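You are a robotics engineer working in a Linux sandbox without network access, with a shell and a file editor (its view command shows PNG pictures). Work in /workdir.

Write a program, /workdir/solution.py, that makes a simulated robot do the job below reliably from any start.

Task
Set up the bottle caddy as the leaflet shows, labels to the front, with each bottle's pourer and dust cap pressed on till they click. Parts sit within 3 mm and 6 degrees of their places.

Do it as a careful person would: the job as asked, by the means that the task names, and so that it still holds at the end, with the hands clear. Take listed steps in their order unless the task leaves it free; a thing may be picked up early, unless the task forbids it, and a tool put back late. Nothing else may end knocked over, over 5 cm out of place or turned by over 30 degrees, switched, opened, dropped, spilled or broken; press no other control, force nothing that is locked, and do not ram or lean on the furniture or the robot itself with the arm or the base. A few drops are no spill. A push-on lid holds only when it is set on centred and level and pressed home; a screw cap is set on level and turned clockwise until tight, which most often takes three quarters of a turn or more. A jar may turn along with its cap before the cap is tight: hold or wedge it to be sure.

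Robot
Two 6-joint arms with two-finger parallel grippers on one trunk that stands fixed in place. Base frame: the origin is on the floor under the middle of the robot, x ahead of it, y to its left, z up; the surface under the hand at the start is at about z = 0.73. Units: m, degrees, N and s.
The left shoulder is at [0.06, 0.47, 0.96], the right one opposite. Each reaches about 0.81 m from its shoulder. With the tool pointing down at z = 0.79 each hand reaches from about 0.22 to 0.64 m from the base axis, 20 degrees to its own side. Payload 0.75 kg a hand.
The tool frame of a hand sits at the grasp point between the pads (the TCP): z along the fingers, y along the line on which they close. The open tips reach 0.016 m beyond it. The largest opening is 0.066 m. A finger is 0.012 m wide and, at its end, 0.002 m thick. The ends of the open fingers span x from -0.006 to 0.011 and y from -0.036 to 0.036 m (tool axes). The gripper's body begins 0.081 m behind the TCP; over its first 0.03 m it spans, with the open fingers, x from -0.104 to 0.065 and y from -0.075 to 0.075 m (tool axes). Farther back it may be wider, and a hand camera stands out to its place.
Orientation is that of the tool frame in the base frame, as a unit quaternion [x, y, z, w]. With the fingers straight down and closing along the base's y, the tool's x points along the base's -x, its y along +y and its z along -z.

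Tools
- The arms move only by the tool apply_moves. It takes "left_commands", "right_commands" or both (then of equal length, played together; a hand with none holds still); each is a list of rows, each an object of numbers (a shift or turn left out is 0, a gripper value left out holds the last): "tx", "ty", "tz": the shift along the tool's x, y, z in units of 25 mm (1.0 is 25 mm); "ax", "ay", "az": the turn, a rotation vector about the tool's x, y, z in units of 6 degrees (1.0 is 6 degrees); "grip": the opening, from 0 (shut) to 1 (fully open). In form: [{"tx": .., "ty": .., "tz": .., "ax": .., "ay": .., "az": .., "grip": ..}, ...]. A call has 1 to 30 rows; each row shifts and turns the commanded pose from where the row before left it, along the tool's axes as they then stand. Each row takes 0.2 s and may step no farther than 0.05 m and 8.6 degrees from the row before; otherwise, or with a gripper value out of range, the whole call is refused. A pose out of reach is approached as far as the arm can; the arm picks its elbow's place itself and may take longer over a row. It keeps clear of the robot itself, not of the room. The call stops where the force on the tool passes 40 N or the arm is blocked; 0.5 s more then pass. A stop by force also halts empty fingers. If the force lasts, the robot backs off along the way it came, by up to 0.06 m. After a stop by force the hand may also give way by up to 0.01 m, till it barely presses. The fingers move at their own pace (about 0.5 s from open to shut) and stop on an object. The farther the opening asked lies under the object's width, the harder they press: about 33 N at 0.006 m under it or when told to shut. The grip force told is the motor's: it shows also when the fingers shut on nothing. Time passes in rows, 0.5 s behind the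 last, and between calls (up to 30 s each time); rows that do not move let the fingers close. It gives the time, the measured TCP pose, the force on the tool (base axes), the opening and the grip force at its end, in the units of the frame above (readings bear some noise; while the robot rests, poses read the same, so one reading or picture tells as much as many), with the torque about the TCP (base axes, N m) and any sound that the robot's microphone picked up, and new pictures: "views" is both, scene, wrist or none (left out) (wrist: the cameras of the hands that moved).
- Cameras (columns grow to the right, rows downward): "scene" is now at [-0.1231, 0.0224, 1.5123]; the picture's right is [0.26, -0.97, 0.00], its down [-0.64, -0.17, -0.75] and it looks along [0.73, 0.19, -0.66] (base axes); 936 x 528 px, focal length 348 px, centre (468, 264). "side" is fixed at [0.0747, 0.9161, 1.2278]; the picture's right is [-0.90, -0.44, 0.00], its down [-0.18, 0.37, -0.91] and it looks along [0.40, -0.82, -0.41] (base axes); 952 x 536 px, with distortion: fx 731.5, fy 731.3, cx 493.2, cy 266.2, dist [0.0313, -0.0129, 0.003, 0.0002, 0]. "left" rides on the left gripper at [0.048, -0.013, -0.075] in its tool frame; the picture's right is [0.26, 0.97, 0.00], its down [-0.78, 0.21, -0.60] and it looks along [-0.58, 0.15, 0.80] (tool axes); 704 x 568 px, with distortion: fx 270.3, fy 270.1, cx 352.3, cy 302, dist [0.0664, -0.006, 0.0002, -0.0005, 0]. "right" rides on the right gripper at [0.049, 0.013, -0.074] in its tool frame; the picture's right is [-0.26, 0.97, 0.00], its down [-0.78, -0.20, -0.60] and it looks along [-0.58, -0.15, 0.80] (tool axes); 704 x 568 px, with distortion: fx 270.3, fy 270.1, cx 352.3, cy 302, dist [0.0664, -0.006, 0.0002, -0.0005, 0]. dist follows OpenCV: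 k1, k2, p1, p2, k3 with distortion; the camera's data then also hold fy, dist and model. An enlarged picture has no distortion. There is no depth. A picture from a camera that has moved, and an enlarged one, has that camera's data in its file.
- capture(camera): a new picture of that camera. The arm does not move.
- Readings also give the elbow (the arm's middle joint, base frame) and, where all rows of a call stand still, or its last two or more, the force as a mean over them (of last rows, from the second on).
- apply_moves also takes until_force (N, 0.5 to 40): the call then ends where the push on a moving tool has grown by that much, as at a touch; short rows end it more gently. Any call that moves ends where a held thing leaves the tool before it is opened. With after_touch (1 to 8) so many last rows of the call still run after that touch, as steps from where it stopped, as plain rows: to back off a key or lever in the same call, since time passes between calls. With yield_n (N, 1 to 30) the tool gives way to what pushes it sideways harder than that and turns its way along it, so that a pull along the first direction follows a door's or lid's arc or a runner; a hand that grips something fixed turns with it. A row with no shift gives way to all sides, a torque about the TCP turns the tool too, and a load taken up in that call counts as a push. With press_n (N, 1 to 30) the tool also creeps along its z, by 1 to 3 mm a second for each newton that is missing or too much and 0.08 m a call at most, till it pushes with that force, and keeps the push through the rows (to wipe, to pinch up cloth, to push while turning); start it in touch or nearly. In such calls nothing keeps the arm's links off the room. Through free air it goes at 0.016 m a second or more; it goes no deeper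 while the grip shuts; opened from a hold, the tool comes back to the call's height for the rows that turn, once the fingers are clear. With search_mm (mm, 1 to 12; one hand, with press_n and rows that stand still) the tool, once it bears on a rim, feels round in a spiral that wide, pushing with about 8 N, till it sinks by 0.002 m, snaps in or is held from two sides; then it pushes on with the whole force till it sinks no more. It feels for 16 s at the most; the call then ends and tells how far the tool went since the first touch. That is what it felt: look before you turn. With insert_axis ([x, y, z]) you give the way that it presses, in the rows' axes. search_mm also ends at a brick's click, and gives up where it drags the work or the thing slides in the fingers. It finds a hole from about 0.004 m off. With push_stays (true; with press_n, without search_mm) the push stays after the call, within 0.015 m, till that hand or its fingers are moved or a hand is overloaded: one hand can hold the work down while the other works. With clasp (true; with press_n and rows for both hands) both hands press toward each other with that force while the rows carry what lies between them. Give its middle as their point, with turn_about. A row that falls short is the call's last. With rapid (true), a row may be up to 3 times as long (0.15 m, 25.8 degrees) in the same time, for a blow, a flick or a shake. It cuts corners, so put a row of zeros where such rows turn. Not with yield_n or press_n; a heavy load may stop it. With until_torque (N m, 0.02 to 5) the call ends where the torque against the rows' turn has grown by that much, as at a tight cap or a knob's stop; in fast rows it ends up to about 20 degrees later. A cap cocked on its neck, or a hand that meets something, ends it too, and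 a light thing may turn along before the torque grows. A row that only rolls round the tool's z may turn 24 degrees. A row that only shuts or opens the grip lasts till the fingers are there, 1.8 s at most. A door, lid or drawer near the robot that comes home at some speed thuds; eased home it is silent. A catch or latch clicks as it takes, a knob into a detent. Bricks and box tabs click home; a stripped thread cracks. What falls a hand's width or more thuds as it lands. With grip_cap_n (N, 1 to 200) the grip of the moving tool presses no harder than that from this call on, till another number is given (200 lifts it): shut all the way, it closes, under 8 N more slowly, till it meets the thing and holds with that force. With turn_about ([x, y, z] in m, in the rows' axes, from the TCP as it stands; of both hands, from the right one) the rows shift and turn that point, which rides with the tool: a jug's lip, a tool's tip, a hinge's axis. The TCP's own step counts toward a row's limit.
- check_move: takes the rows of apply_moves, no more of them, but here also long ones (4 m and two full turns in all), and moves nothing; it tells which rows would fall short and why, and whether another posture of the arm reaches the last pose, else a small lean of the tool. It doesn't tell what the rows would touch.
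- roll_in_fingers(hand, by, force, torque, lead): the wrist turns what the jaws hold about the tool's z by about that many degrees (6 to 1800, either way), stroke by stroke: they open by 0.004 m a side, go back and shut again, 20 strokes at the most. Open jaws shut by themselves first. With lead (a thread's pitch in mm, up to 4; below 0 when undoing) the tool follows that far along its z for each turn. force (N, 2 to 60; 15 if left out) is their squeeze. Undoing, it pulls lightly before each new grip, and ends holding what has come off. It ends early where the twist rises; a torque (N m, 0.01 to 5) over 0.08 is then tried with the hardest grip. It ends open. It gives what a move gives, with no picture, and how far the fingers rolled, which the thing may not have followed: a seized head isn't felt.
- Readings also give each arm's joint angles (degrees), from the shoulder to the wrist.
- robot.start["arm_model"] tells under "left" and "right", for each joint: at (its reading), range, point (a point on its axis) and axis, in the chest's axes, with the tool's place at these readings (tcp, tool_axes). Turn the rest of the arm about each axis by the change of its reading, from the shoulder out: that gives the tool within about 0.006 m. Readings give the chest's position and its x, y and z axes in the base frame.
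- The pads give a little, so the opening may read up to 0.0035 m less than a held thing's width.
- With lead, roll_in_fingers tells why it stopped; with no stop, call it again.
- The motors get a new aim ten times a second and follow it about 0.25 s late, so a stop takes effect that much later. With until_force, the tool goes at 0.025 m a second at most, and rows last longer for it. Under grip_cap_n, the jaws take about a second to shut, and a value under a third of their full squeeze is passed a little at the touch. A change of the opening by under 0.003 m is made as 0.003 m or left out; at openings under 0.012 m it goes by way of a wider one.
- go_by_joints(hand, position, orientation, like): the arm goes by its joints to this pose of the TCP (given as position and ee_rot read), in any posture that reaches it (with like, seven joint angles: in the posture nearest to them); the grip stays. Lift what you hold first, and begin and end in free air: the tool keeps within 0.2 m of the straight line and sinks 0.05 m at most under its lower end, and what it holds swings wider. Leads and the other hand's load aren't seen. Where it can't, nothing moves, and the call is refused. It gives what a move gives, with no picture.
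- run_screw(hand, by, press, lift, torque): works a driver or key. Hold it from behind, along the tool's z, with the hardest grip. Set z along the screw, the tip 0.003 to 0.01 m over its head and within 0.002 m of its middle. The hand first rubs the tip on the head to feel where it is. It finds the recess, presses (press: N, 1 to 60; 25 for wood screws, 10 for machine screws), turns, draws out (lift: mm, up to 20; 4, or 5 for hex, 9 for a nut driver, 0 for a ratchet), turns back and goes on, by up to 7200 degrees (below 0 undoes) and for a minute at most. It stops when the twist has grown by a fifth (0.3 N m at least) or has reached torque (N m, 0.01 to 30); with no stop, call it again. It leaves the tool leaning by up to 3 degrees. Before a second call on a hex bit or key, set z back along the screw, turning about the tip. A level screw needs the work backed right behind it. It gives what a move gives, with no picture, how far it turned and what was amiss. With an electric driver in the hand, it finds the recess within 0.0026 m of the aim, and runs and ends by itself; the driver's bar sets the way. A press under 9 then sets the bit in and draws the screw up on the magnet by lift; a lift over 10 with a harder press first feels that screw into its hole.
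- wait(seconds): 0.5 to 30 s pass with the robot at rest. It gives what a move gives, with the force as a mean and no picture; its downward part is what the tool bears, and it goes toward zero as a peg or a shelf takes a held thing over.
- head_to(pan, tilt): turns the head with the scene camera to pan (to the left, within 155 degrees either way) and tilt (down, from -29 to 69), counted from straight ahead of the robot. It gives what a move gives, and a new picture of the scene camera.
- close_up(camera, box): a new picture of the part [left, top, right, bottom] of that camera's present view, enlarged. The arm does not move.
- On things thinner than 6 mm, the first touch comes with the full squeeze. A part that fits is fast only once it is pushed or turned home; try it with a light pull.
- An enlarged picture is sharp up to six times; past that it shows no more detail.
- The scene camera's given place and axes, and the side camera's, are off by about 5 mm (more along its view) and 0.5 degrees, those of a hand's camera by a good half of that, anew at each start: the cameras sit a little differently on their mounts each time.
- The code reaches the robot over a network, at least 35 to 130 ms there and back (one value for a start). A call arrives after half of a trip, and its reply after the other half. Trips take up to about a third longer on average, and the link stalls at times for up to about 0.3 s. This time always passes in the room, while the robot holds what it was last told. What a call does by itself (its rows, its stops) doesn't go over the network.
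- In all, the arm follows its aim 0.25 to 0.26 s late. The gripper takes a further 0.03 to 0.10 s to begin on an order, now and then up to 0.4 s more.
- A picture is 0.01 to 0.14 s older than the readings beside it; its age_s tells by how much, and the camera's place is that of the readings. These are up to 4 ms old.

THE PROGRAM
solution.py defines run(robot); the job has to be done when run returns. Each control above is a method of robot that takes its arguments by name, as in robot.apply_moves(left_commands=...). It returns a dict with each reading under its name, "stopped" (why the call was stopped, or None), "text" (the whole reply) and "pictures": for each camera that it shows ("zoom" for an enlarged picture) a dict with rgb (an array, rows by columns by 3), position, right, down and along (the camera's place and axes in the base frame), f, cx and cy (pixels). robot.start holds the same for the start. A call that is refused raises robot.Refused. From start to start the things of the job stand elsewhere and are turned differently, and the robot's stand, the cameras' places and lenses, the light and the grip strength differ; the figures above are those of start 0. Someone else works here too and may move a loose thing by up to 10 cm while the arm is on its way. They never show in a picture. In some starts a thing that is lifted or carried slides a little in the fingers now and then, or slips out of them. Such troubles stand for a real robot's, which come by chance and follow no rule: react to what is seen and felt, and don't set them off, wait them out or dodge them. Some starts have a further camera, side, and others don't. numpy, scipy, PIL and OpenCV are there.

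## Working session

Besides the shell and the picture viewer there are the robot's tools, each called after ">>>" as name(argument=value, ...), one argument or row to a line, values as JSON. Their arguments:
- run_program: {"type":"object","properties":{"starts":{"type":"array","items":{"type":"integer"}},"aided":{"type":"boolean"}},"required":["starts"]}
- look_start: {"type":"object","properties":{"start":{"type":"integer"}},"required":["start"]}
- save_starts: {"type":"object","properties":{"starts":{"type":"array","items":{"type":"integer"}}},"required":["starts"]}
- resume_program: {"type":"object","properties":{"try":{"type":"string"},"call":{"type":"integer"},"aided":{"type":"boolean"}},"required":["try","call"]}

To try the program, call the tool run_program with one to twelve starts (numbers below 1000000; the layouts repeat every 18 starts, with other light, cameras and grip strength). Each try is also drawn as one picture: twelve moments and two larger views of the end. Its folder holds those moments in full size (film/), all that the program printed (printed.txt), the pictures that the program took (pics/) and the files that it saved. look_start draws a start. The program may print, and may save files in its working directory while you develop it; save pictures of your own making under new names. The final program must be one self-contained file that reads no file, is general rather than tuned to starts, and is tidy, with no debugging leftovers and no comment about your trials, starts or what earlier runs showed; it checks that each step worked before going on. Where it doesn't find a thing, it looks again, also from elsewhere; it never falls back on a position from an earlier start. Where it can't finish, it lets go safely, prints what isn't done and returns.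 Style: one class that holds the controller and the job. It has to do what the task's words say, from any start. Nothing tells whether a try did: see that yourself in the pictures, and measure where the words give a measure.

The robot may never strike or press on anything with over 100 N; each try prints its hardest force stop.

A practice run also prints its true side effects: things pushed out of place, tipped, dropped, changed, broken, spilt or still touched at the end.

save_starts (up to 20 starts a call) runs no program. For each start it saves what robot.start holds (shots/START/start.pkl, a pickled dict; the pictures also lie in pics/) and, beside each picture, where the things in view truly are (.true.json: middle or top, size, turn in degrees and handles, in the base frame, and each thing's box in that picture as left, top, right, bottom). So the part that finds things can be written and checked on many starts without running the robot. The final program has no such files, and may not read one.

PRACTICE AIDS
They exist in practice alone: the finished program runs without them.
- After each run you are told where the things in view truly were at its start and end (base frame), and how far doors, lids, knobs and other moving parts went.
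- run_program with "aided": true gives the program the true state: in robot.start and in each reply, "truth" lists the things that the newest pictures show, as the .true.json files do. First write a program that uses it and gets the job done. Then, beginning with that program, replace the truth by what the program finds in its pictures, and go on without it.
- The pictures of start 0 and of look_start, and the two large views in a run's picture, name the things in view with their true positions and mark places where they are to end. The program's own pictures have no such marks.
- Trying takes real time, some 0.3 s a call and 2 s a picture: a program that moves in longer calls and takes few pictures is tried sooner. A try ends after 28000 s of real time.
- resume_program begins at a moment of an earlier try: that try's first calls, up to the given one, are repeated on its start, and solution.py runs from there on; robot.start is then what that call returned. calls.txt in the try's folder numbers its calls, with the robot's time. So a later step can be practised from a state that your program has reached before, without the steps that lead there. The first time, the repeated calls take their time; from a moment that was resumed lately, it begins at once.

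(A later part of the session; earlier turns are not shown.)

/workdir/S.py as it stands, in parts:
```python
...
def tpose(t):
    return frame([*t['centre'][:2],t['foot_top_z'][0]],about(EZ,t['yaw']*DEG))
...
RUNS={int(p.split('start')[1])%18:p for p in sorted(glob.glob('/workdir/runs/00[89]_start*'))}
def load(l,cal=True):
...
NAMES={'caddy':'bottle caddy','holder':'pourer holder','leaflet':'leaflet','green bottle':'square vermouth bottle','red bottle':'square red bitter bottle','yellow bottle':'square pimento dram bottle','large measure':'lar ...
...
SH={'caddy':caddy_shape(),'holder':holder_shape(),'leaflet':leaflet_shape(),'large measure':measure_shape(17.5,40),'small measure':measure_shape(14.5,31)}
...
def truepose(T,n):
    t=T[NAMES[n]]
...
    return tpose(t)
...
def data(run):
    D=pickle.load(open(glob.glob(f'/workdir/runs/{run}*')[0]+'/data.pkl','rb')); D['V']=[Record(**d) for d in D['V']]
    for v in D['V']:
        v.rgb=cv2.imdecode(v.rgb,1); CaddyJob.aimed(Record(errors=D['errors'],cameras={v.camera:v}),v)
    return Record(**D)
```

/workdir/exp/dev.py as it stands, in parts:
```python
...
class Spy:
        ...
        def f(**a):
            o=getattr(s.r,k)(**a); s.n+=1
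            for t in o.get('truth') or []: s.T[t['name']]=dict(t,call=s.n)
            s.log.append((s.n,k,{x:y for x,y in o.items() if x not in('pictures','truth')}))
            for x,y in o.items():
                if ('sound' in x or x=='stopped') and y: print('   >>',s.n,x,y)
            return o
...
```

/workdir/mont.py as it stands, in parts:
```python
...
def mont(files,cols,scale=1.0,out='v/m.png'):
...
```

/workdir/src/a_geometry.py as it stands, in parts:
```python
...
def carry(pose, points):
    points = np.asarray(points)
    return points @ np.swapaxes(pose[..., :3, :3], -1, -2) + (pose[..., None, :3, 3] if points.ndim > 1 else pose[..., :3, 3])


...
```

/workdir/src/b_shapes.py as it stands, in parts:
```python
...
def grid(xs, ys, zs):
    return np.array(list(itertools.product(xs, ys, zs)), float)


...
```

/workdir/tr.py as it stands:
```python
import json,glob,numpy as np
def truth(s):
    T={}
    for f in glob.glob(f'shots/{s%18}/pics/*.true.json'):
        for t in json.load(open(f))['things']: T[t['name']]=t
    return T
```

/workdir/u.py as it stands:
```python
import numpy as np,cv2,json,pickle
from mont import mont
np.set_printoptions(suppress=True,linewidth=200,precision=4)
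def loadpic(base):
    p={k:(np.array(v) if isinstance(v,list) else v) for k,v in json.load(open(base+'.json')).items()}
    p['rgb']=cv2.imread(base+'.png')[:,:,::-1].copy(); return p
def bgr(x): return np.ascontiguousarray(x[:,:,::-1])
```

```bash
cd /workdir && cat src/g_plan.py src/h_job1.py
```

```text
# ---------------------------------------------------------------- clearance, routes and grasps

FIXTURES = [solid(grid((0, 1200), (-1200, 1200), (600, 726))), solid(grid((-200, 178), (-620, 620), (700, 835)))]
AMPLE = 25 * MM


def clearance(hand, path, balls, obstacles):
    """For each set of joint angles, how far the forearm and the balls (tool axes) stay from the obstacles."""
    poses, points, _ = linkage(hand, np.asarray(path))
    elbow, wrist = points[:, 2], points[:, 3]
    arm = np.concatenate([np.linspace(elbow, wrist, 8, axis=1), carry(poses, [-0.155 * EZ])], axis=1)
    centres = np.concatenate([carry(poses, balls[:, :3]), arm], axis=1)
    radii = np.r_[balls[:, 3], np.full(9, 48 * MM)]
    result = np.full(len(poses), AMPLE)
    x, y, z = np.moveaxis(centres, 2, 0).copy()
    for obstacle in obstacles:
        low, high = obstacle.corners.min(0)[:, None] - AMPLE - radii, obstacle.corners.max(0)[:, None] + AMPLE + radii
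        step, ball = np.nonzero((z < high[2]) & (x > low[0]) & (x < high[0]) & (y > low[1]) & (y < high[1]))
        depth = obstacle.planes[:, :3] @ centres[step, ball].T + obstacle.planes[:, 3:]
        np.minimum.at(result, step, depth.max(0) - radii[ball])
    return result


def raised(hand, q, height, back):
    """The posture with the tool turned the same way, at least at this height, and nearer to the shoulder."""
    pose = tool_pose(hand, q)
    wrist = pose[:3, 3] - WRIST_TO_TCP * pose[:3, 2] - SHOULDER[hand]
    up, out = wrist[2] + max(0, height - pose[2, 3]), np.hypot(*wrist[:2])
    pull = out - np.clip(out - back, 0.22, np.sqrt(max(0.594 ** 2 - up ** 2, 0.05)))
    return np.clip(joints_for(hand, shifted(pose, np.r_[-pull * unit(wrist[:2]), up - wrist[2]])),
                   JOINT_LOW - 3 * DEG, JOINT_HIGH + 3 * DEG)


def levelled(hand, path, upward):
    """The path with the wrist bent so that the given direction (tool axes) keeps pointing up, and the lean left."""
    path = path.copy()
    for _ in range(8):
        poses, _, axes = linkage(hand, path)
        up = poses[:, :3, :3] @ upward
        slope = np.cross(axes[:, 3:], up[:, None])
        step = np.linalg.solve(slope @ slope.transpose(0, 2, 1) + 0.03 * np.eye(3), slope @ (EZ - up)[..., None])
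        path[1:-1, 3:] += np.clip(step[1:-1, :, 0], -0.3, 0.3)
        path[1:-1] = np.clip(path[1:-1], JOINT_LOW - 6 * DEG, JOINT_HIGH + 4 * DEG)
    return path, np.arccos(min(up[:, 2].min(), 1))


def find_route(hand, start, goal, gap, held, obstacles):
    """The lowest path of joint angles that keeps well clear, else the one that keeps clearest; None if none does."""
    ends, balls = np.array([start, goal]), hand_balls(round(gap, 3))
    if held:
        balls = np.vstack([balls, np.pad(carry(held.pose, held.shape.corners), ((0, 0), (0, 1)))])
    at_ends, places = clearance(hand, ends, balls, obstacles), tool_pose(hand, ends)[:, :2, 3]
    best, least_lack = None, 12 * MM
    for back, height in itertools.product((0, 0.06, 0.14, -0.08), (0, 0.82, 0.86, 0.9, 0.94, 0.98, 1.02, 1.06, 1.11)):
        corners = [start, *(raised(hand, q, height, pull) for q, pull in ((start, 0), (start, back), (goal, back), (goal, 0))), goal]
        path = np.vstack([np.linspace(a, b, 2 + int(abs((b - a) * (4, 4, 3, 1, 1.5, 1)).max() / (4 * DEG)))
                          for a, b in itertools.pairwise(corners)])
        if held and held.shape.kind == "bottle":
            path, lean = levelled(hand, path, held.pose[:3, 2])
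            if lean > 22 * DEG:
                continue
        away = np.linalg.norm(tool_pose(hand, path)[:, None, :2, 3] - places, axis=2)
        wanted = np.minimum((at_ends - 1 * MM + 0.2 * away).min(1), 18 * MM)
        room = clearance(hand, path, balls, obstacles)
        lack = (wanted - room).max()
        if lack < least_lack and room.min() > min(0, at_ends.min() - 1 * MM):
            best, least_lack = path, lack
        if least_lack <= 0:
            break
    return best


def paced(hand, path, stride):
    """The path cut into steps of at most this length, which begin and end gently."""
    poses = tool_pose(hand, path)
    effort = np.maximum(np.linalg.norm(np.diff(poses[:, :3, 3], axis=0), axis=1), 0.22 * abs(np.diff(path, axis=0)).max(1))
    covered = np.r_[0, np.cumsum(effort + 1e-9)]
    count = int(covered[-1] / stride) + 4
    speed = np.minimum(np.minimum(np.arange(1, count + 1), np.arange(count, 0, -1)), 3)
    return np.transpose([np.interp(np.cumsum(speed) / speed.sum() * covered[-1], covered, angles) for angles in path.T])


TILTS, HEADINGS = np.arange(-19, 21) * 9 * DEG, np.arange(24) * 15 * DEG
RELAY_COST = 5.0


def grasp_poses(shape):
    """The tool's pose in the part's frame for each tilt and heading."""
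    axes = tool_axes(HEADINGS, TILTS[:, None])
    return frame(shape.grasp.point - axes @ shape.grasp.pads, axes)


def hover_height(shape):
    return max(shape.corners[:, 2].max() - shape.grasp.point[2] + 24 * MM, shape.entry + 18 * MM)


def squared(shape, pose):
    """A round part's pose, rolled about its axis till its y is level."""
    if shape.turns:
        return pose
    axis = pose[:3, 2]
    x = unit(np.cross(EY if abs(axis[2]) > 0.95 else np.cross(EZ, axis), axis))
    return frame(pose[:3, 3], np.c_[x, np.cross(axis, x), axis])


def grasp_costs(shape, pose, obstacles):
    """How awkward it is to take or leave the part in this pose, for each hand, tilt and heading."""
    tools = pose @ grasp_poses(shape)
    level = (abs(tools[..., 2, 1]) < 0.12) & (tools[..., 2, 2] < -0.1)
    costs = np.full((len(SIDES), *level.shape), np.inf)
    for hand, table in zip(SIDES, costs):
        low, high = (joints_for(hand, shifted(tools[level], lift * EZ)) for lift in (0, hover_height(shape)))
        room = np.minimum(joint_room(low), joint_room(high)) * (abs(high - low).max(1) < 35 * DEG)
        clear, reached = np.zeros(len(room)), room > 0
        clear[reached] = np.minimum(*(clearance(hand, q[reached], hand_balls(shape.grasp.opening), obstacles)
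                                      for q in (low, high)))
        lean = np.arccos(np.clip(-tools[level][:, 2, 2], -1, 1))
        cost = (lean / (35 * DEG)) ** 2 + 3 * ramp(-room, -12 * DEG, 0) ** 2 + 6 * ramp(-clear, -10 * MM, 0) ** 2
        table[level] = np.where(clear > 0, cost + 0.1 * (low[:, 3] ** 2 + low[:, 5] ** 2), np.inf)
    return costs


def relay_stops(shape, pose, spots, obstacles):
    """The ways to leave the part on a free spot of the table for a new grip, with their costs."""
    for spot in spots:
        costs = grasp_costs(shape, frame(spot), obstacles)
        for count, yaw in enumerate(HEADINGS if shape.turns else [0]):
            yield frame(spot, about(EZ, yaw)), np.roll(costs, -count, axis=2)
        for yaw in HEADINGS[::3] if pose[2, 2] < 0.5 and shape.kind == "cap" else []:
            lying = resting(shape, spot, about(EZ, yaw) @ about(EY, 90 * DEG))
            yield lying, grasp_costs(shape, lying, obstacles)


def transfers(shape, pose, goals, spots, obstacles):
    """The first legs of the ways, direct or by relays, to bring a part to one of the goals; the best come first."""
    def any_heading(costs):
        return costs if shape.turns else costs.min(-1, keepdims=True)

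    pose = squared(shape, pose)
    start = grasp_costs(shape, pose, obstacles)
    stops = [(goal, grasp_costs(shape, goal, obstacles)) for goal in goals]
    if min((any_heading(start) + costs).min() for _, costs in stops) > start.min() + RELAY_COST / 2 or shape.turns:
        stops += relay_stops(shape, pose, spots, obstacles)
    tables = np.array([costs for _, costs in stops])
    to_go = np.where(np.arange(len(stops)) < len(goals), 0, np.inf)[:, None, None, None]
    for _ in range(3):
        onward = tables + any_heading(tables + to_go).min(0)
        to_go[len(goals):] = onward[len(goals):].min((1, 2, 3), keepdims=True) + RELAY_COST
    total = any_heading(start) + tables + to_go
    for stop, hand, tilt, heading in zip(*np.unravel_index(np.argsort(total, axis=None)[:60], total.shape)):
        if np.isfinite(total[stop, hand, tilt, heading]):
            first = heading if shape.turns else start[hand, tilt].argmin()
            yield Record(hand=list(SIDES)[hand], stop=stops[stop][0], final=stop < len(goals),
                         take=pose @ grasp_poses(shape)[tilt, first], leave=stops[stop][0] @ grasp_poses(shape)[tilt, heading],
                         cost=total[stop, hand, tilt, heading], tilt=TILTS[tilt])


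# ---------------------------------------------------------------- the job

PARK = (-36, -29, 124, 0, 86, 0)
CALIBRATION_POSTURES = [(14, 28, 87, 68, 82, -20), (19, 5, 122, 80, 34, -3), (51, 48, 39, 28, 85, 66),
                        (51, 41, 72, -76, 55, 80), (64, 18, 102, -60, 31, 95), (64, 0, 117, -86, 29, 10),
                        (67, 54, 42, -66, 104, 10), (42, 39, 65, -46, 89, -7), (60, 54, 39, -57, 82, -116),
                        (47, 40, 68, -61, 63, -140), (32, 17, 78, -2, 33, -116), (48, -12, 134, -44, 30, -53)]
SURVEY_ZONES = [grid((0.27, 0.72), sides, (0.73, 0.8)) for sides in ((0.08, 0.56), (-0.24, 0.3), (-0.48, 0.0))]
# A joint rests off its aim by a sag, and trails it by a friction; each is a constant plus a share of its torque.
SAG = np.array([[0, 0.2, -0.45, 0, 0.03, 0], [0, 0.165, 0.22, 0.75, 0.45, 0]]) * DEG
FRICTION = np.array([[0.14, 0.38, 0.05, 0.15, 0.2, 0.15], [0, 0.09, 0.08, 0.1, 0.05, 0]]) * DEG


class Setback(Exception):
    """A step didn't go as it should."""


class CaddyJob:
    """Drives the robot and keeps track of where the things are."""

    def __init__(self, robot):
        self.robot = robot
        self.reply = robot.start
        self.errors = {"left": np.zeros(15), "right": np.zeros(15), "scene": np.zeros(6)}
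        self.cameras = {name: make_view(robot.start["pictures"][name], name, robot.start) for name in self.errors}
        self.arms = {hand: Record(command=read_pose(robot.start, hand), target=self.joints(hand), trend=np.zeros(6),
                                  trim=np.zeros(6), load=0.0, held=None, parked=False) for hand in SIDES}
        self.things = {}

    # ------------------------------------------------------------ moving

    def joints(self, hand):
        return true_joints(hand, read_pose(self.reply, hand), self.errors[hand])

    def tool(self, hand):
        return tool_pose(hand, self.joints(hand))

    def gap(self, hand):
        return self.reply[f"{hand}_finger_gap"]

    def rows_to(self, hand, pose):
        arm = self.arms[hand]
        start, step = arm.command, difference(pose, arm.command)
        count = 1 + int(max(np.linalg.norm(step[:3]) / 0.048, np.linalg.norm(step[3:]) / (8.4 * DEG)))
        rows = []
        for share in np.arange(1, count + 1) / count:
            pose = nudged(start, share * step)
            row = difference(inverse(arm.command) @ pose, np.eye(4)) / np.repeat([25 * MM, 6 * DEG], 3)
            rows.append(dict(zip(("tx", "ty", "tz", "ax", "ay", "az"), map(float, row))))
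            arm.command = pose
        return rows

    def follow(self, hand, path, push=0.0, rest=1):
        """Takes the joints along a path, aiming off so that they get there in spite of sag and friction.

        push (N, one value or one a step) is what the tool is to press down with. False if the robot stopped short."""
        arm, rows = self.arms[hand], []
        arm.parked = False
        for q, force in zip(path, np.broadcast_to(push, len(path))):
            arm.trend, arm.target = np.clip(arm.trend + (q - arm.target) / (0.15 * DEG), -1, 1), q
            own, extra = weight_torques(hand, q, 0), weight_torques(hand, q, arm.load - force, links=0)
            sag = SAG[0] + SAG[1] * own + extra / STIFFNESS
            aim = q - sag + arm.trend * (FRICTION[0] + FRICTION[1] * abs(own + extra))
            rows += self.rows_to(hand, nudged(reading_at(hand, aim, self.errors[hand]), arm.trim))
        rows += [{}] * rest
        for first in range(0, len(rows), 30):
            self.reply = self.robot.apply_moves(**{f"{hand}_commands": rows[first:first + 30]})
            if self.reply["stopped"]:
                arm.command, arm.target, arm.trim = read_pose(self.reply, hand), self.joints(hand), np.zeros(6)
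                return False
        return True

    def travel(self, hand, goal):
        """Goes to a posture around all that stands on the table."""
        arm = self.arms[hand]
        route = find_route(hand, arm.target, goal, self.gap(hand), arm.held, self.obstacles())
        if route is None or not self.follow(hand, paced(hand, route, 0.02 if arm.held else 0.035), rest=2):
            raise Setback("the way is blocked")

    def slide(self, hand, pose, stride=6 * MM, push=0.0):
        """Goes to a pose near by in a straight line, and in the end presses down with push."""
        start = tool_pose(hand, self.arms[hand].target)
        step = difference(pose, start)
        shares = np.linspace(0, 1, 2 + int(np.linalg.norm(step * np.repeat([1, 0.2], 3)) / stride))[1:]
        path = joints_for(hand, np.array([nudged(start, share * step) for share in shares]))
        if not self.follow(hand, path, push * shares):
            raise Setback("the hand was stopped")

    def settle(self, hand, pose, point, tolerance=0.6 * MM):
        """Slides to the pose and trims the aim until a point that rides with the tool is where it should be."""
        for _ in range(16):
            self.slide(hand, pose)
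            miss = carry(pose, point) - carry(self.tool(hand), point)
            if np.linalg.norm(miss * (1, 1, 0.5)) < tolerance:
                return
            self.arms[hand].trim[:3] += 0.7 * np.clip(miss, -3 * MM, 3 * MM)

    def grip(self, hand, gap, **options):
        row = {"grip": float(np.clip(gap / 0.066, 0, 1))}
        self.reply = self.robot.apply_moves(**{f"{hand}_commands": [row, row]}, **options)

    def swing(self, hand, q):
        """Lets the robot find its own way to a posture high over the table."""
        arm, pose = self.arms[hand], reading_at(hand, q, self.errors[hand])
        like = np.insert(posture(hand, q / DEG) / DEG, 2, 0)
        self.reply = self.robot.go_by_joints(hand=hand, position=pose[:3, 3].tolist(), like=like.tolist(),
                                             orientation=Rotation.from_matrix(pose[:3, :3]).as_quat().tolist())
        arm.trend, arm.trim = np.sign(q - arm.target), np.zeros(6)
        arm.command, arm.target, arm.parked = pose, self.joints(hand), False

    # ------------------------------------------------------------ seeing

    def aimed(self, view):
        """Puts the view's camera where it truly was, and notes what of the robot may stand in its way."""
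        view.pose, view.white = camera_pose(view, self.errors[view.camera]), self.cameras[view.camera].white
        view.screens = []
        for hand in SIDES:
            pose, points, _ = linkage(hand, true_joints(hand, view.readings[hand], self.errors[hand]))
            view.screens += placed(hand_solids(view.gaps[hand]), pose)
            if hand != view.camera:
                knots = [*points[1:4], pose[:3, 3] - 0.14 * pose[:3, 2]]
                view.screens += [solid(*(knot / MM + grid(*[(-32, 32)] * 3) for knot in pair))
                                 for pair in itertools.pairwise(knots)]
        return view

    def look(self, camera, points=None):
        """A new picture, enlarged around the points if there are any."""
        if points is not None:
            lens = self.cameras[camera]
            lens.readings = {hand: read_pose(self.reply, hand) for hand in SIDES}
            lens.pose, size = camera_pose(lens, self.errors[camera]), np.array(lens.rgb.shape[1::-1])
            shares = np.clip(project(lens, points) / size, 0, 1)
            half = max(np.ptp(shares, axis=0).max() / 2, 1 / 12)
            if half < 0.42:
                middle = np.clip((shares.min(0) + shares.max(0)) / 2, half, 1 - half)
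                box = np.r_[(middle - half) * size, (middle + half) * size].astype(int).tolist()
                picture = self.robot.close_up(camera=camera, box=box)["pictures"]["zoom"]
                return self.aimed(make_view(picture, camera, self.reply))
        return self.aimed(make_view(self.robot.capture(camera=camera)["pictures"][camera], camera, self.reply))
```

```bash
cd /workdir && cat S.py exp/dev.py exp/e5.py exp/e6.py
```

```text
import glob
from u import *
for _f in sorted(glob.glob('/workdir/src/*.py')): exec(compile(open(_f).read(),_f,'exec'))
def loadlog(run):
    L=pickle.load(open(run+'/log.pkl','rb'))
    V=[]
    for e in L:
        if e['pic'] is None: continue
        v=make_view(e['pic'],'scene' if e['tag'].startswith('scene') else e['h'],e['r']); v.tag=e['tag']; v.r=e['r']; V.append(v)
    return V
def showerr(e):
    for h in SIDES: print(' ',h,'z',np.round(e[h][ZEROS]/DEG,2),'shift',np.round(e[h][SHIFT]/MM,1),'mount',np.round(e[h][MOUNT][:3]/MM,1),np.round(e[h][MOUNT][3:]/DEG,2))
    print('  scene',np.round(e['scene'][:3]/MM,1),np.round(e['scene'][3:]/DEG,2))
U6=np.r_[[MM]*3,[DEG]*3]
def calibrated(run):
    V=loadlog(run); e,P=pickle.load(open(run+'/err.pkl','rb'))
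    for v in V: v.pose=camera_pose(v,e[v.camera])
    return V,e,P
def rectify(v,pose,o,a,b,ra,rb,s=3,grid=20,lines=True):
    A,B=np.meshgrid(np.arange(ra[0],ra[1],1/s),np.arange(rb[0],rb[1],1/s*np.sign(rb[1]-rb[0])))
    P=carry(pose,(np.array(o)+A[...,None]*np.array(a)+B[...,None]*np.array(b))*MM)
    im=cv2.remap(bgr(v.rgb),project(v,P).astype(np.float32),None,cv2.INTER_CUBIC); im=(255*(im/255)**.65).astype(np.uint8); ov=im.copy()
    for x in range(-400,400,grid):
        X=int((x-ra[0])*s); Y=int((x-rb[0])*s*np.sign(rb[1]-rb[0]))
        cv2.line(ov,(X,0),(X,9999 if lines else 8),(0,255,0)); cv2.line(ov,(0,Y),(9999 if lines else 8,Y),(0,255,0))
        for i in(im,ov): cv2.putText(i,str(x),(X+1,12),0,.35,(255,255,0)); cv2.putText(i,str(x),(1,Y-1),0,.35,(255,255,0))
    return cv2.addWeighted(im,.7,ov,.3,0)
import tr
def tpose(t):
    return frame([*t['centre'][:2],t['foot_top_z'][0]],about(EZ,t['yaw']*DEG))
def draw(v,shape,pose,screens=(),im=None,col=(0,255,0)):
    im=bgr(v.rgb) if im is None else im
    for p in outline(v,shape,pose,screens).pixels: cv2.circle(im,(int(p[0]*16),int(p[1]*16)),9,col,-1,cv2.LINE_AA,4)
    return im
def gauged(s):
    V,e,P=calibrated(f'runs/007_start{s}'); T=tr.truth(s); G=tpose(T['bottle caddy'])@inverse(pickle.load(open(f'runs/007_start{s}/caddy.pkl','rb')))
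    for v in V: v.pose=G@v.pose
    return V,T,carry(G,P)
def sideview(v,p,r,z,s,grid,lines=True):
    d=unit((v.pose[:3,3]-p)*[1,1,0]); return rectify(v,frame(p),[0,0,0],np.cross(EZ,d),EZ,(-r,r),z,s,grid,lines)
RUNS={int(p.split('start')[1])%18:p for p in sorted(glob.glob('/workdir/runs/00[89]_start*'))}
def load(l,cal=True):
    D=pickle.load(open(RUNS[l]+'/data.pkl','rb')); V=[Record(**d) for d in D['V']]
    for v in V: v.rgb=cv2.imdecode(v.rgb,1)
    if cal:
        e,P,n=pickle.load(open(RUNS[l]+'/err.pkl','rb'))
        j=Record(errors=e,cameras={c:Record(white=np.full(3,170.)) for c in e})
        for v in V: CaddyJob.aimed(j,v)
        return V,D['T'],e,P,D['log']
    return V,D['T']
def draw(v,shape,pose,screens=[],im=None,col=(0,255,0),k=1):
    im=cv2.resize(bgr(v.rgb),None,fx=k,fy=k,interpolation=cv2.INTER_CUBIC) if im is None else im
    o=outline(v,shape,pose,screens)
    for p in ((o.pixels+.5)*k-.5 if o else []): cv2.circle(im,(int(p[0]*16),int(p[1]*16)),9,col,-1,cv2.LINE_AA,4)
    return im
def crop(v,shape,pose,screens=[],size=240,grow=1.35,dots=True):
    p=project(v,carry(pose,shape.corners)); c=(p.min(0)+p.max(0))/2; k=size/(np.ptp(p,axis=0).max()*grow)
    im=cv2.warpAffine(bgr(v.rgb),np.c_[np.eye(2)*k,size/2-k*c],(size,size),flags=cv2.INTER_CUBIC); im=(255*(im/255)**.7).astype(np.uint8)
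    o=outline(v,shape,pose,screens)
    for p in ((o.pixels-c)*k+size/2 if o and dots else []): cv2.circle(im,(int(p[0]*16),int(p[1]*16)),7,(255,255,0),-1,cv2.LINE_AA,4)
    return im
NAMES={'caddy':'bottle caddy','holder':'pourer holder','leaflet':'leaflet','green bottle':'square vermouth bottle','red bottle':'square red bitter bottle','yellow bottle':'square pimento dram bottle','large measure':'large thimble measure','small measure':'small thimble measure',**{c+' pourer':c+' pourer' for c in('green','red','yellow')},**{c+' cap':c+' dust cap' for c in('green','red','yellow')}}
COL=dict(green=GREEN,red=RED,yellow=YELLOW)
SH={'caddy':caddy_shape(),'holder':holder_shape(),'leaflet':leaflet_shape(),'large measure':measure_shape(17.5,40),'small measure':measure_shape(14.5,31)}
for c,k in COL.items(): SH.update({c+' bottle':bottle_shape(k),c+' pourer':pourer_shape(k),c+' cap':cap_shape(k)})
def truepose(T,n):
    t=T[NAMES[n]]
    if n=='leaflet': return tpose(t)@frame([0,-.1,0])
    if t['tilt']>45: return frame(t['centre'],about(EZ,t['yaw']*DEG)@about(EY,t['tilt']*DEG))@frame(-SH[n].middle)
    return tpose(t)
def balance(V):
    pts=grid(np.linspace(.25,.6,15),np.linspace(-.35,.35,29),[TABLE])
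    for c in('scene','left','right'):
        vs=[v for v in V if v.camera==c]
        w=np.median(np.vstack([sample(v.rgb,project(v,pts)[None])[0][in_sight(v,pts,[])] for v in vs]),axis=0)/WOOD
        for v in vs: v.white=w
def G(l):
    V,T,e,P,log=load(l); balance(V); g=pickle.load(open(RUNS[l]+'/gauge.pkl','rb'))
    for v in V: v.pose=g@v.pose; v.screens=placed(v.screens,g)
    return V,{n:truepose(T,n) for n in NAMES if NAMES[n] in T},carry(g,P)
def others(TP,n): return [s for k in TP if k!=n for s in placed(SH[k].solids,TP[k])]
def data(run):
    D=pickle.load(open(glob.glob(f'/workdir/runs/{run}*')[0]+'/data.pkl','rb')); D['V']=[Record(**d) for d in D['V']]
    for v in D['V']:
        v.rgb=cv2.imdecode(v.rgb,1); CaddyJob.aimed(Record(errors=D['errors'],cameras={v.camera:v}),v)
    return Record(**D)

import pickle,time,re
np.set_printoptions(suppress=True,linewidth=200,precision=2)
U6=np.r_[[MM]*3,[DEG]*3]
NAMES={'caddy':'bottle caddy','holder':'pourer holder','leaflet':'leaflet','green bottle':'square vermouth bottle','red bottle':'square red bitter bottle','yellow bottle':'square pimento dram bottle','large measure':'large thimble measure','small measure':'small thimble measure',**{c+' pourer':c+' pourer' for c in('green','red','yellow')},**{c+' cap':c+' dust cap' for c in('green','red','yellow')}}
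def pack(v):
    d=dict(vars(v)); d['screens']=[]; d['rgb']=cv2.imencode('.png',v.rgb)[1]; return d
class Spy:
    def __init__(s,r): s.r=r; s.start=r.start; s.Refused=r.Refused; s.T={}; s.n=0; s.log=[]
    def __getattr__(s,k):
        def f(**a):
            o=getattr(s.r,k)(**a); s.n+=1
            for t in o.get('truth') or []: s.T[t['name']]=dict(t,call=s.n)
            s.log.append((s.n,k,{x:y for x,y in o.items() if x not in('pictures','truth')}))
            for x,y in o.items():
                if ('sound' in x or x=='stopped') and y: print('   >>',s.n,x,y)
            return o
        return f
def truepose(T,n,shape):
    t=T[NAMES[n]]; p=frame([*t['centre'][:2],t['foot_top_z'][0]],about(EZ,t['yaw']*DEG))
    if n=='leaflet': return p@frame([0,-.0965,0])
    if t['tilt']>45: return frame(t['centre'],about(EZ,t['yaw']*DEG)@about(EY,t['tilt']*DEG))@frame(-shape.middle)
    return p

import pickle
LOOKOUTS=[(28,28,66,0,60,153),(38,45,33,0,78,150),(42,26,72,0,82,0),(5,21,80,0,54,-150),(3,30,62,0,70,90)]
UNKNOWN=[solid(grid((200,800),(-900,900),(730,865))),solid(grid((620,900),(-1200,1200),[730]),grid((740,900),(-1200,1200),[1000]))]
def pack(v):
    d=dict(vars(v)); d['layers']={}; d['screens']=[]; d['rgb']=cv2.imencode('.png',v.rgb)[1]; return d
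def run(robot):
    j=CaddyJob(robot); V=[]; log=[]
    for h in SIDES: j.swing(h,posture(h,PARK))
    j.reply=robot.head_to(pan=0,tilt=50); T={t['name']:t for t in j.reply['truth']}
    j.cameras['scene']=make_view(j.reply['pictures']['scene'],'scene',j.reply)
    V+=[j.look('scene',z) for z in SURVEY_ZONES]
    for h in SIDES:
        for p in CALIBRATION_POSTURES+LOOKOUTS+[PARK]:
            q=posture(h,p); path=find_route(h,j.arms[h].target,q,hand_balls(.066),FIXTURES+UNKNOWN)
            if not j.follow(h,paced(h,path,.035),rest=2): print('STOP',j.reply['stopped'])
            log.append((h,q,j.arms[h].trend,j.arms[h].command,j.joints(h)))
            if p!=PARK:
                r=robot.capture(camera=h); T.update({t['name']:t for t in r['truth']}); V.append(make_view(r['pictures'][h],h,j.reply))
    pickle.dump(dict(V=[pack(v) for v in V],T=T,log=log),open('data.pkl','wb'))
UNKNOWN=[solid(grid((200,800),(-900,900),(730,865))),solid(grid((620,900),(-1200,1200),[730]),grid((740,900),(-1200,1200),[1000]))]
LOOKOUTS=[(28,28,66,0,60,153),(42,26,72,0,82,0)]
COL=dict(green=GREEN,red=RED,yellow=YELLOW)
SH={'caddy':caddy_shape(),'holder':holder_shape(),'leaflet':leaflet_shape(),'large measure':measure_shape(17.5,40),'small measure':measure_shape(14.5,31)}
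for c,k in COL.items(): SH.update({c+' bottle':bottle_shape(k),c+' pourer':pourer_shape(k),c+' cap':cap_shape(k)})
class J(CaddyJob):
    def obstacles(s,but=None): return FIXTURES+(s.solids(but) if s.things else UNKNOWN)
    def solids(s,but=None): return [x for k,p in s.things.items() if k!=but for x in placed(SH[k].solids,p)]
def run(robot):
    robot=Spy(robot); j=J(robot); V=[]; SAVE=[]
    try: go(robot,j,V,SAVE)
    finally: pickle.dump(dict(V=[pack(v) for v in SAVE],log=robot.log,errors=j.errors,things=j.things),open('data.pkl','wb'))
def go(robot,j,V,SAVE):
    for h in SIDES: j.swing(h,posture(h,PARK))
    j.reply=robot.head_to(pan=0,tilt=50)
    j.cameras['scene']=make_view(j.reply['pictures']['scene'],'scene',j.reply)
    V+=[j.look('scene',z) for z in SURVEY_ZONES]
    for h in SIDES:
        for p in CALIBRATION_POSTURES+LOOKOUTS+[PARK]:
            j.travel(h,posture(h,p))
            if p!=PARK: V.append(j.look(h))
    j.errors,P,n=adjust_bundle(V); [j.aimed(v) for v in V]
    pts=grid(np.linspace(.25,.6,15),np.linspace(-.35,.35,29),[TABLE])
    for c in j.cameras: j.cameras[c].white=np.median(np.vstack([sample(v.rgb,project(v,pts)[None])[0][in_sight(v,pts,[])] for v in V if v.camera==c]),axis=0)/WOOD
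    [j.aimed(v) for v in V]
    j.things={n:truepose(robot.T,n,SH[n]) for n in NAMES}
    d=difference(fit(V,SH['caddy'],j.things['caddy'],spread((4,4,3),(.01,.01,1)),j.solids('caddy')).pose,j.things['caddy']); print('gauge',d/U6)
    for h in SIDES: j.errors[h][8]-=d[2]
    j.errors['scene'][2]-=d[2]; [j.aimed(v) for v in V]
    j.things={n:shifted(p,d[:3]*[1,1,0]) for n,p in j.things.items()}
    for n in NAMES:
        if n!='leaflet': j.things[n]=fit(V,SH[n],j.things[n],spread((1,1,.1),(.01,.01,.5)),j.solids(n)).pose
    def shots(tag,h,n,pose,other=None,cams=None):
        pts=np.vstack([carry(pose,SH[n].corners)+o*.008 for o in np.vstack([np.eye(3),-np.eye(3)*[1,1,3]])]); vs=[j.look(c,pts) for c in cams or (h,'scene')]
        for v in vs: v.tag=(tag,n); v.thing=pose; v.truth=dict(robot.T); v.things=dict(j.things); v.call=robot.n
        SAVE.extend(vs); t=robot.T[NAMES[n]]
        print(' ',tag,robot.n,'true-own',(np.array(t['centre'])+d[:3]*[1,1,0]-carry(pose,SH[n].middle))/MM,'yaw',round(wrap(t['yaw']*DEG-np.arctan2(pose[1,0],pose[0,0]))/DEG),'tilt',t['tilt'],'age',robot.n-t['call'],'gap',j.gap(h),'F',j.reply[h+'_force'])
        return vs
    def settle(h,pose,pt):
        n0=robot.n; j.settle(h,pose,pt); print('  settle',robot.n-n0,(carry(j.tool(h),pt)-carry(pose,pt))/MM,(difference(j.tool(h),pose)/U6)[3:],'trim',j.arms[h].trim[:3]/MM)
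    def side(h,n,pose):
        o='left' if h=='right' else 'right'; p=carry(pose,SH[n].middle); best=None
        for hd in np.arange(-90,91,10)*DEG:
            tp=frame(p-about(EZ,hd)@[.07,0,0]+EZ*.005,tool_axes(hd,50*DEG)); q=joints_for(o,tp)
            sc=min(joint_room(q)/(10*DEG),clearance(o,[q],hand_balls(.066),j.obstacles()+placed(hand_solids(.066),j.tool(h)))[0]/.02)
            if best is None or sc>best[0]: best=(sc,q)
        if best[0]>.3:
            j.grip(o,.066); j.travel(o,best[1]); shots('side',h,n,pose,cams=[o]); j.travel(o,posture(o,PARK))
    for n in ['yellow bottle','yellow pourer','yellow cap','large measure']:
        c,k=n.split(); sh=SH[n]; TP=j.things
        goal={'bottle':lambda:TP['caddy']@frame(np.array(SQUARE_POCKETS[COL[c]])*MM),'pourer':lambda:TP[c+' bottle']@frame(.11*EZ),'cap':lambda:TP[c+' pourer']@frame(.053*EZ),'measure':lambda:TP['caddy']@frame(np.array(ROUND_POCKETS[c][0])*MM)}[k]()
        for goals in ([frame([.33,0.03,TABLE],goal[:3,:3])],[goal]):
            leg=next(transfers(sh,TP[n],goals,[],j.obstacles(n))); h=leg.hand; arm=j.arms[h]; up=hover_height(sh)*EZ; final=goals[0] is goal
            print(n,h,'tilt',round(leg.tilt/DEG),'final',final)
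            j.grip(h,sh.grasp.opening); j.travel(h,joints_for(h,shifted(leg.take,up)))
            r=fit(shots('hover',h,n,TP[n]),sh,TP[n],spread((2,2,.3),(.01,.01,1)),j.solids(n)); print('  fit',difference(r.pose,TP[n])/U6,r.match)
            take=shifted(leg.take,r.pose[:3,3]-TP[n][:3,3]); TP[n]=r.pose
            settle(h,take,sh.grasp.pads); shots('down',h,n,TP[n],cams=[h])
            t0=j.tool(h); j.grip(h,0); print('  closed',j.gap(h),j.reply[h+'_grasp_force'],difference(j.tool(h),t0)/U6)
            arm.held=Record(shape=sh,pose=inverse(j.tool(h))@TP.pop(n)); arm.load=2.5 if k=='bottle' else 0
            j.slide(h,shifted(take,up)); print('  lifted',difference(j.tool(h),shifted(take,up))/U6); shots('lifted',h,n,j.tool(h)@arm.held.pose,cams=[h])
            j.travel(h,joints_for(h,shifted(leg.leave,up)))
            entry=sh.entry if final else 0
            own=j.tool(h)@arm.held.pose
            r=fit(shots('above',h,n,own),sh,own,spread(1,(.5,.5,1)),j.solids()); print('  fit',difference(r.pose,own)/U6,r.match)
            arm.held.pose=inverse(j.tool(h))@r.pose
            if not final: side(h,n,r.pose)
            tip=arm.held.pose[:3,3]; leave=shifted(leg.leave,leg.stop[:3,3]-carry(leg.leave,tip))
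            def tell(tag): print('  ',tag,robot.n,(carry(j.tool(h),tip)-leg.stop[:3,3])/MM,(difference(j.tool(h),leave)/U6)[3:],'F',j.reply[h+'_force'],j.gap(h))
            settle(h,shifted(leave,(entry+.004)*EZ),tip); tell('ready')
            if final:
                shots('ready',h,n,j.tool(h)@arm.held.pose)
                for z in np.arange(entry,0,-.004): j.slide(h,shifted(leave,z*EZ),2*MM); tell('z%.0f'%(z/MM))
            arm.load=0
            for f in ([0,3,6,10,15,20,25,30] if final and k in('pourer','cap') else [0,2]):
                j.follow(h,[joints_for(h,leave)],f,rest=2); tell('push%d'%f)
            shots('in',h,n,j.tool(h)@arm.held.pose)
            j.follow(h,[joints_for(h,leave)]*4,np.linspace(f,0,4)); tell('eased')
            TP[n]=j.tool(h)@arm.held.pose; arm.held=None; j.grip(h,sh.grasp.opening); tell('opened'); j.slide(h,shifted(leave,up)); arm.trim[:]=0
            TP[n]=leg.stop; vs=shots('left',h,n,TP[n])
            r=fit(vs,sh,TP[n],spread((2,2,2 if final else .2),(.01,.01,1)),j.solids(n)); print('  fit',difference(r.pose,TP[n])/U6,r.match); TP[n]=r.pose
            j.travel(h,posture(h,PARK))
```

```bash
cd /workdir && cat exp/e7.py exp/p1.py exp/f1.py exp/f1s.py; ls runs; cat mont.py
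```

```text
def run(robot):
    j=CaddyJob(robot); L=[]; rng=np.random.default_rng(1)
    for h in SIDES: j.swing(h,posture(h,PARK))
    h='right'; arm=j.arms[h]
    def raw(path,tag,rest=1):
        rows=[r for q in path for r in j.rows_to(h,tool_pose(h,q))]+[{}]*rest
        for k in range(0,len(rows),30): j.reply=robot.apply_moves(right_commands=rows[k:k+30])
        if j.reply['stopped']: print(tag,j.reply['stopped']); arm.command=read_pose(j.reply,h)
        L.append((tag,path[-1].copy(),j.joints(h),np.r_[j.reply.get('right_mean force',j.reply['right_force']),j.reply['right_moment']])); arm.target=path[-1].copy()
    def to(q,tag,stride=.03): raw(paced(h,np.linspace(arm.target,q,20),stride),tag)
    try:
        n=0
        while n<36:
            p=frame([rng.uniform(.28,.8),-.47,rng.uniform(.79,.97)],tool_axes(rng.uniform(-1.6,1.6),rng.uniform(-1,1))); q=joints_for(h,p)
            if joint_room(q)<4*DEG or np.linalg.norm(tool_pose(h,q)[:3,3]-p[:3,3])>.001: continue
            q=q+np.r_[2*DEG,0,0,0,0,0]
            r=find_route(h,arm.target,q,.066,None,FIXTURES+[solid(grid((550,900),(-1200,-580),(730,1000))),solid(grid((200,900),(-320,600),(730,830)))])
            if r is None or clearance(h,[q],hand_balls(.066),FIXTURES+[solid(grid((550,900),(-1200,-560),(730,1000)))])[0]<.024: continue
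            raw(paced(h,r,.035),('arrive',n)); d=rng.choice([-1,1],6)*np.array([1,1.5,2,2,2,2])*DEG
            for s in(1,-1):
                to(q-s*d,('out',n)); to(q,('in',n,s*np.sign(d)),.006)
            n+=1
        q0=joints_for(h,frame([.5,-.45,.95],tool_axes(0,.3)))
        for st,rest in((.05,0),(.15,0),(.15,2),(.5,0)):
            d=np.array([1,1,-1,1,1,1])*DEG; to(q0-3*d,('go',)); to(q0,('go',))
            for i in range(1,25): raw([q0+i*st*d],('ramp',st,rest),rest)
        j.grip(h,0)
        for n,(x,hd,tl) in enumerate([(.4,0,0),(.6,0,0),(.5,0,25),(.7,0,30),(.45,0,-25),(.5,90,25)]):
            p=frame([x,-.43,.746],tool_axes(hd*DEG,tl*DEG)); to(joints_for(h,shifted(p,.08*EZ)),('go',))
            raw(joints_for(h,np.array([shifted(p,z*EZ) for z in np.linspace(.07,-.015,16)])),('touch',n)); q=j.joints(h)
            pose,pts,ax=linkage(h,q); Jv=np.cross(ax,carry(pose,.016*EZ)-pts)
            for F in [(0,0,5),(0,0,10),(0,0,15),(0,0,20),(0,0,25),(4,0,25),(0,0,25),(-4,0,25),(0,0,25),(0,3,25),(0,-3,25),(0,0,25),(0,0,20),(0,0,15),(0,0,10),(0,0,5)]:
                raw(np.linspace(arm.target,q+Jv@(np.array(F)*[1,1,-1])/STIFFNESS,4)[1:],('press',n,F),2)
            to(joints_for(h,shifted(p,.08*EZ)),('go',),.015)
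    finally: pickle.dump(L,open('id.pkl','wb'))
from S import *
import sys,time
def spots_for(obst):
    c=grid(np.arange(.27,.46,.03),np.arange(-.3,.31,.03),[TABLE])
    room=np.min([(np.c_[c+.01*EZ,np.ones(len(c))]@o.planes.T).max(1) for o in obst],axis=0)
    out=[]
    for w in [(.3,0),(.38,0),(.3,.12),(.3,-.12),(.4,.12),(.4,-.12),(.33,.26),(.33,-.26)]:
        k=np.argmin(np.hypot(*(c[:,:2]-w).T)+2*np.maximum(.08-room,0)+9*(room<.05)); out.append(k)
    return c[np.unique(out)]
for l in range(int(sys.argv[1]),18,2):
    T=pickle.load(open(RUNS[l]+'/data.pkl','rb'))['T']; TP={n:truepose(T,n) for n in NAMES}; s=f'{l}:'; t=time.time()
    for n in [c+' '+k for k in('bottle','pourer','cap') for c in (('yellow','red','green') if (k=='bottle')==(l%12!=0) else ('green','red','yellow'))]+['large measure','small measure']:
        c,k=n.split(); sh=SH[n]
        goal={'bottle':lambda:TP['caddy']@frame(np.array(SQUARE_POCKETS[COL[c]])*MM),'pourer':lambda:TP[c+' bottle']@frame(.11*EZ),'cap':lambda:TP[c+' pourer']@frame(.053*EZ),'measure':lambda:TP['caddy']@frame(np.array(ROUND_POCKETS[c][0])*MM)}[k]()
        s+=' |'+c[0]+k[0]
        for _ in range(4):
            ob=others(TP,n); leg=None
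            for i,leg in enumerate(transfers(sh,TP[n],[goal],spots_for(ob),ob+FIXTURES)):
                hold=inverse(leg.leave)@leg.stop; balls=np.vstack([hand_balls(sh.grasp.width),np.c_[carry(hold,sh.corners),np.zeros(len(sh.corners))]])
                a,b=[joints_for(leg.hand,shifted(p,hover_height(sh)*EZ)) for p in(leg.take,leg.leave)]
                if find_route(leg.hand,a,b,balls,ob+FIXTURES,hold[:3,2] if k=='bottle' else None) is not None: break
            if leg is None: s+=' NONE'; break
            s+=f' {leg.hand[0].upper()}{leg.tilt/DEG:.0f}({leg.cost:.0f})'+(f'#{i}' if i else ''); TP[n]=leg.stop
            if leg.final: break
        TP[n]=goal
    print(s,round(time.time()-t))
from S import *
import sys,time
ORDER=['leaflet','caddy','holder']+[c+' '+k for k in('pourer','bottle') for c in('red','yellow','green')]+['large measure','small measure']+[c+' cap' for c in COL]
out=[]; B=bottle_shape()
for l in range(int(sys.argv[1]),18,2):
    V,TP,P=G(l)
    for mode,vs in enumerate([V[:3],V[:3]+V[15:20]+V[32:]]):
        t=time.time(); known={}
        for i,n in enumerate(ORDER):
            sh=SH[n] if 'bottle' not in n else B
            cm=colour_maps(vs,sum([v for k,v in known.items() if not(k=='holder' and sh.kind in('pourer','cap'))],[])); scr=sum(known.values(),[])
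            same=[m for m in ORDER[i:] if m==n or SH[m].kind==sh.kind=='bottle']
            for st in stances(sh)[:2 if sh.kind=='cap' else 1]:
              for s,sp,ax in likely_spots(sh,st,cm,.008*(sh.kind=='pourer'),3):
                if s<.15: continue
                yaws={'caddy':(0,180),'bottle':(0,30,60)}.get(sh.kind,(0,) if ax[2,2]>.5 else (0,180))
                rs=[fit(vs,sh,resting(sh,sp,about(EZ,y*DEG)@ax),spread((6,6,.5),(.01,.01,3 if i<3 else 15)),scr) for y in yaws]; rs=sorted(filter(None,rs),key=lambda r:-r.match)
                if not rs: continue
                r=rs[0]; m=min(same,key=lambda m:np.linalg.norm(TP[m][:3,3]-r.pose[:3,3])); d=difference(r.pose,TP[m])
                ang=abs(wrap(d[5]*sh.turns))/sh.turns if sh.turns else np.arccos(np.clip(r.pose[:3,2]@TP[m][:3,2],-1,1))
                out.append((l,mode,i,m==n,np.linalg.norm(carry(r.pose,sh.middle)-carry(TP[m],sh.middle))/MM,ang/DEG,s,r.match,r.tint,r.sight,rs[-1].match))
            known[n]=placed(sh.solids,TP[n])
        if l<2: print(mode,time.time()-t)
pickle.dump(out,open(f'v/f1_{sys.argv[1]}.pkl','wb'))
from S import *
ORDER=['leaflet','caddy','holder']+[c+' '+k for k in('pourer','bottle') for c in('red','yellow','green')]+['large measure','small measure']+[c+' cap' for c in COL]
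O=np.array(sorted(sum([pickle.load(open(f'v/f1_{k}.pkl','rb')) for k in(0,1)],[])))
for i,n in enumerate(ORDER):
  for m in(0,1):
    o=O[(O[:,1]==m)&(O[:,2]==i)]; g=(o[:,4]<(15 if i==0 else 7))&(o[:,5]<15); t=o[g&(o[:,3]>0)]; f=np.vstack([o[~g],np.zeros(11)]); w=f[(f[:,7]*f[:,8]).argmax()]
    print(f'{n:13s}',m,'err %.1f/%.1f ang %.0f/%.0f min sup %.2f match %.2f/%.2f tint %.2f'%(t[:,4].mean(),t[:,4].max(),t[:,5].mean(),t[:,5].max(),t[:,6].min(),t[:,7].min(),t[:,7].mean(),t[:,8].min()),'| false l%d %.0fmm %.0fd %.2f %.2f %.2f'%tuple(w[[0,4,5,6,7,8]]),'miss',sorted(set(range(18))-set(t[:,0])))
002_start1
004_start23
004_start5
005_start11
006_start11
007_start12
007_start3
007_start8
008_start18
008_start19
008_start20
008_start21
008_start22
008_start24
008_start25
008_start26
008_start41
009_start27
009_start28
009_start29
009_start30
009_start31
009_start32
009_start33
009_start34
009_start35
010_start6
011_start10
011_start3
import sys,cv2,numpy as np
def mont(files,cols,scale=1.0,out='v/m.png'):
    ims=[cv2.imread(f) if isinstance(f,str) else f for f in files]
    ims=[cv2.resize(i,None,fx=scale,fy=scale,interpolation=cv2.INTER_AREA if scale<1 else cv2.INTER_CUBIC) for i in ims]
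    h=max(i.shape[0] for i in ims);w=max(i.shape[1] for i in ims)
    rows=(len(ims)+cols-1)//cols
    M=np.zeros((rows*h,cols*w,3),np.uint8)
    for k,i in enumerate(ims):
        M[k//cols*h:k//cols*h+i.shape[0],k%cols*w:k%cols*w+i.shape[1]]=i
    cv2.imwrite(out,M)
if __name__=='__main__':
    mont(sys.argv[4:],int(sys.argv[2]),float(sys.argv[3]),sys.argv[1])
```

View /workdir/start0/pics/000_scene.png

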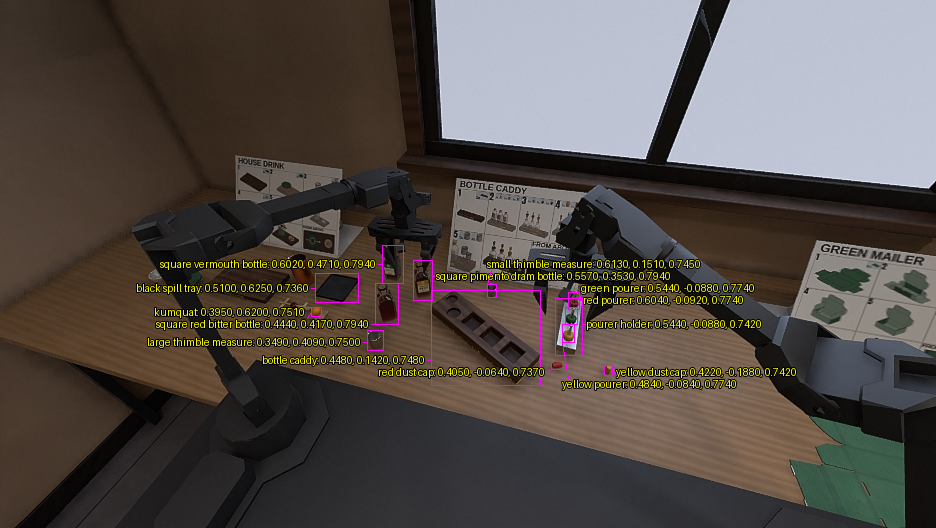

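```bash
cd /workdir && cat lay.py u.py; ls v; cat > exp/l1.py <<'EOF'
from S import *
ims=[]
for l in range(18):
    T=pickle.load(open(RUNS[l]+'/data.pkl','rb'))['T']
    im=np.full((250,420,3),255,np.uint8); f=lambda p:np.int32(np.c_[(.72-p[:,1])*350,(.88-p[:,0])*350])
    for n in NAMES:
        p=truepose(T,n); c={'green':(0,160,0),'red':(0,0,230),'yellow':(0,190,230)}.get(n.split()[0],(90,90,90))
        cv2.polylines(im,[cv2.convexHull(f(carry(p,SH[n].corners)))],True,c,1,cv2.LINE_AA)
        if 'bottle' in n or n=='caddy': cv2.polylines(im,[f(carry(p,[[0,0,0],[0,-.05,0]]))],False,c,2)
    for k,t in T.items():
        if k not in NAMES.values(): cv2.polylines(im,[cv2.convexHull(f(carry(tpose(t),grid(*[(-s/2,s/2) for s in t['size']]))))],True,(255,100,0),1)
    cv2.putText(im,str(l),(5,240),0,.6,0,2); im[:,-1]=im[-1]=0; ims.append(im)
mont(ims,4,1,'v/a.png')
print({k:(np.round(t['centre'],2).tolist(),np.round(t['size'],2).tolist()) for k,t in T.items() if k not in NAMES.values()})
EOF
./py exp/l1.py
```

```text
from u import *; import tr
ims=[]
for s in range(18):
    T=tr.truth(s); S=330; im=np.full((270,500,3),255,np.uint8)
    def px(p): return (int(250-p[1]*S),int(300-p[0]*S))
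    for y in(.47,-.47): cv2.circle(im,px((.06,y)),int(.59*S),(200,200,200)); cv2.circle(im,px((.06,y)),int(.76*S),(230,210,210))
    for n,t in T.items():
        c=np.array(t['centre'][:2]); a=np.radians(t['yaw']); R=np.array([[np.cos(a),-np.sin(a)],[np.sin(a),np.cos(a)]]); h=np.array(t['size'][:2])/2
        col=(0,160,0) if('green ' in n and 'mail' not in n) or 'verm' in n else (0,0,220) if 'red ' in n else (0,170,220) if 'yellow' in n or 'pimento' in n else (200,0,0) if 'thimble' in n else (0,0,0) if 'caddy' in n or 'holder' in n else (150,150,150)
        cv2.polylines(im,[np.array([px(c+R@(h*k)) for k in[(1,1),(1,-1),(-1,-1),(-1,1)]])],True,col,1,cv2.LINE_AA)
        if 'square' in n or n=='bottle caddy': cv2.line(im,px(c),px(c+R@[0,-.04]),col,1)
    cv2.putText(im,str(s),(5,20),0,.7,(0,0,0),2); ims.append(im)
mont(ims,3,1,'v/lay.png')
import numpy as np,cv2,json,pickle
from mont import mont
np.set_printoptions(suppress=True,linewidth=200,precision=4)
def loadpic(base):
    p={k:(np.array(v) if isinstance(v,list) else v) for k,v in json.load(open(base+'.json')).items()}
    p['rgb']=cv2.imread(base+'.png')[:,:,::-1].copy(); return p
def bgr(x): return np.ascontiguousarray(x[:,:,::-1])
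a.png
b.png
f1_0.pkl
f1_1.pkl
lay.pngTraceback (most recent call last):
  File "/workdir/exp/l1.py", line 11, in <module>
    if k not in NAMES.values(): cv2.polylines(im,[cv2.convexHull(f(carry(tpose(t),grid(*[(-s/2,s/2) for s in t['size']]))))],True,(255,100,0),1)
                                                                         ~~~~~^^^
  File "/workdir/S.py", line 30, in tpose
    return frame([*t['centre'][:2],t['foot_top_z'][0]],about(EZ,t['yaw']*DEG))
                                   ~^^^^^^^^^^^^^^
KeyError: 'foot_top_z'
```

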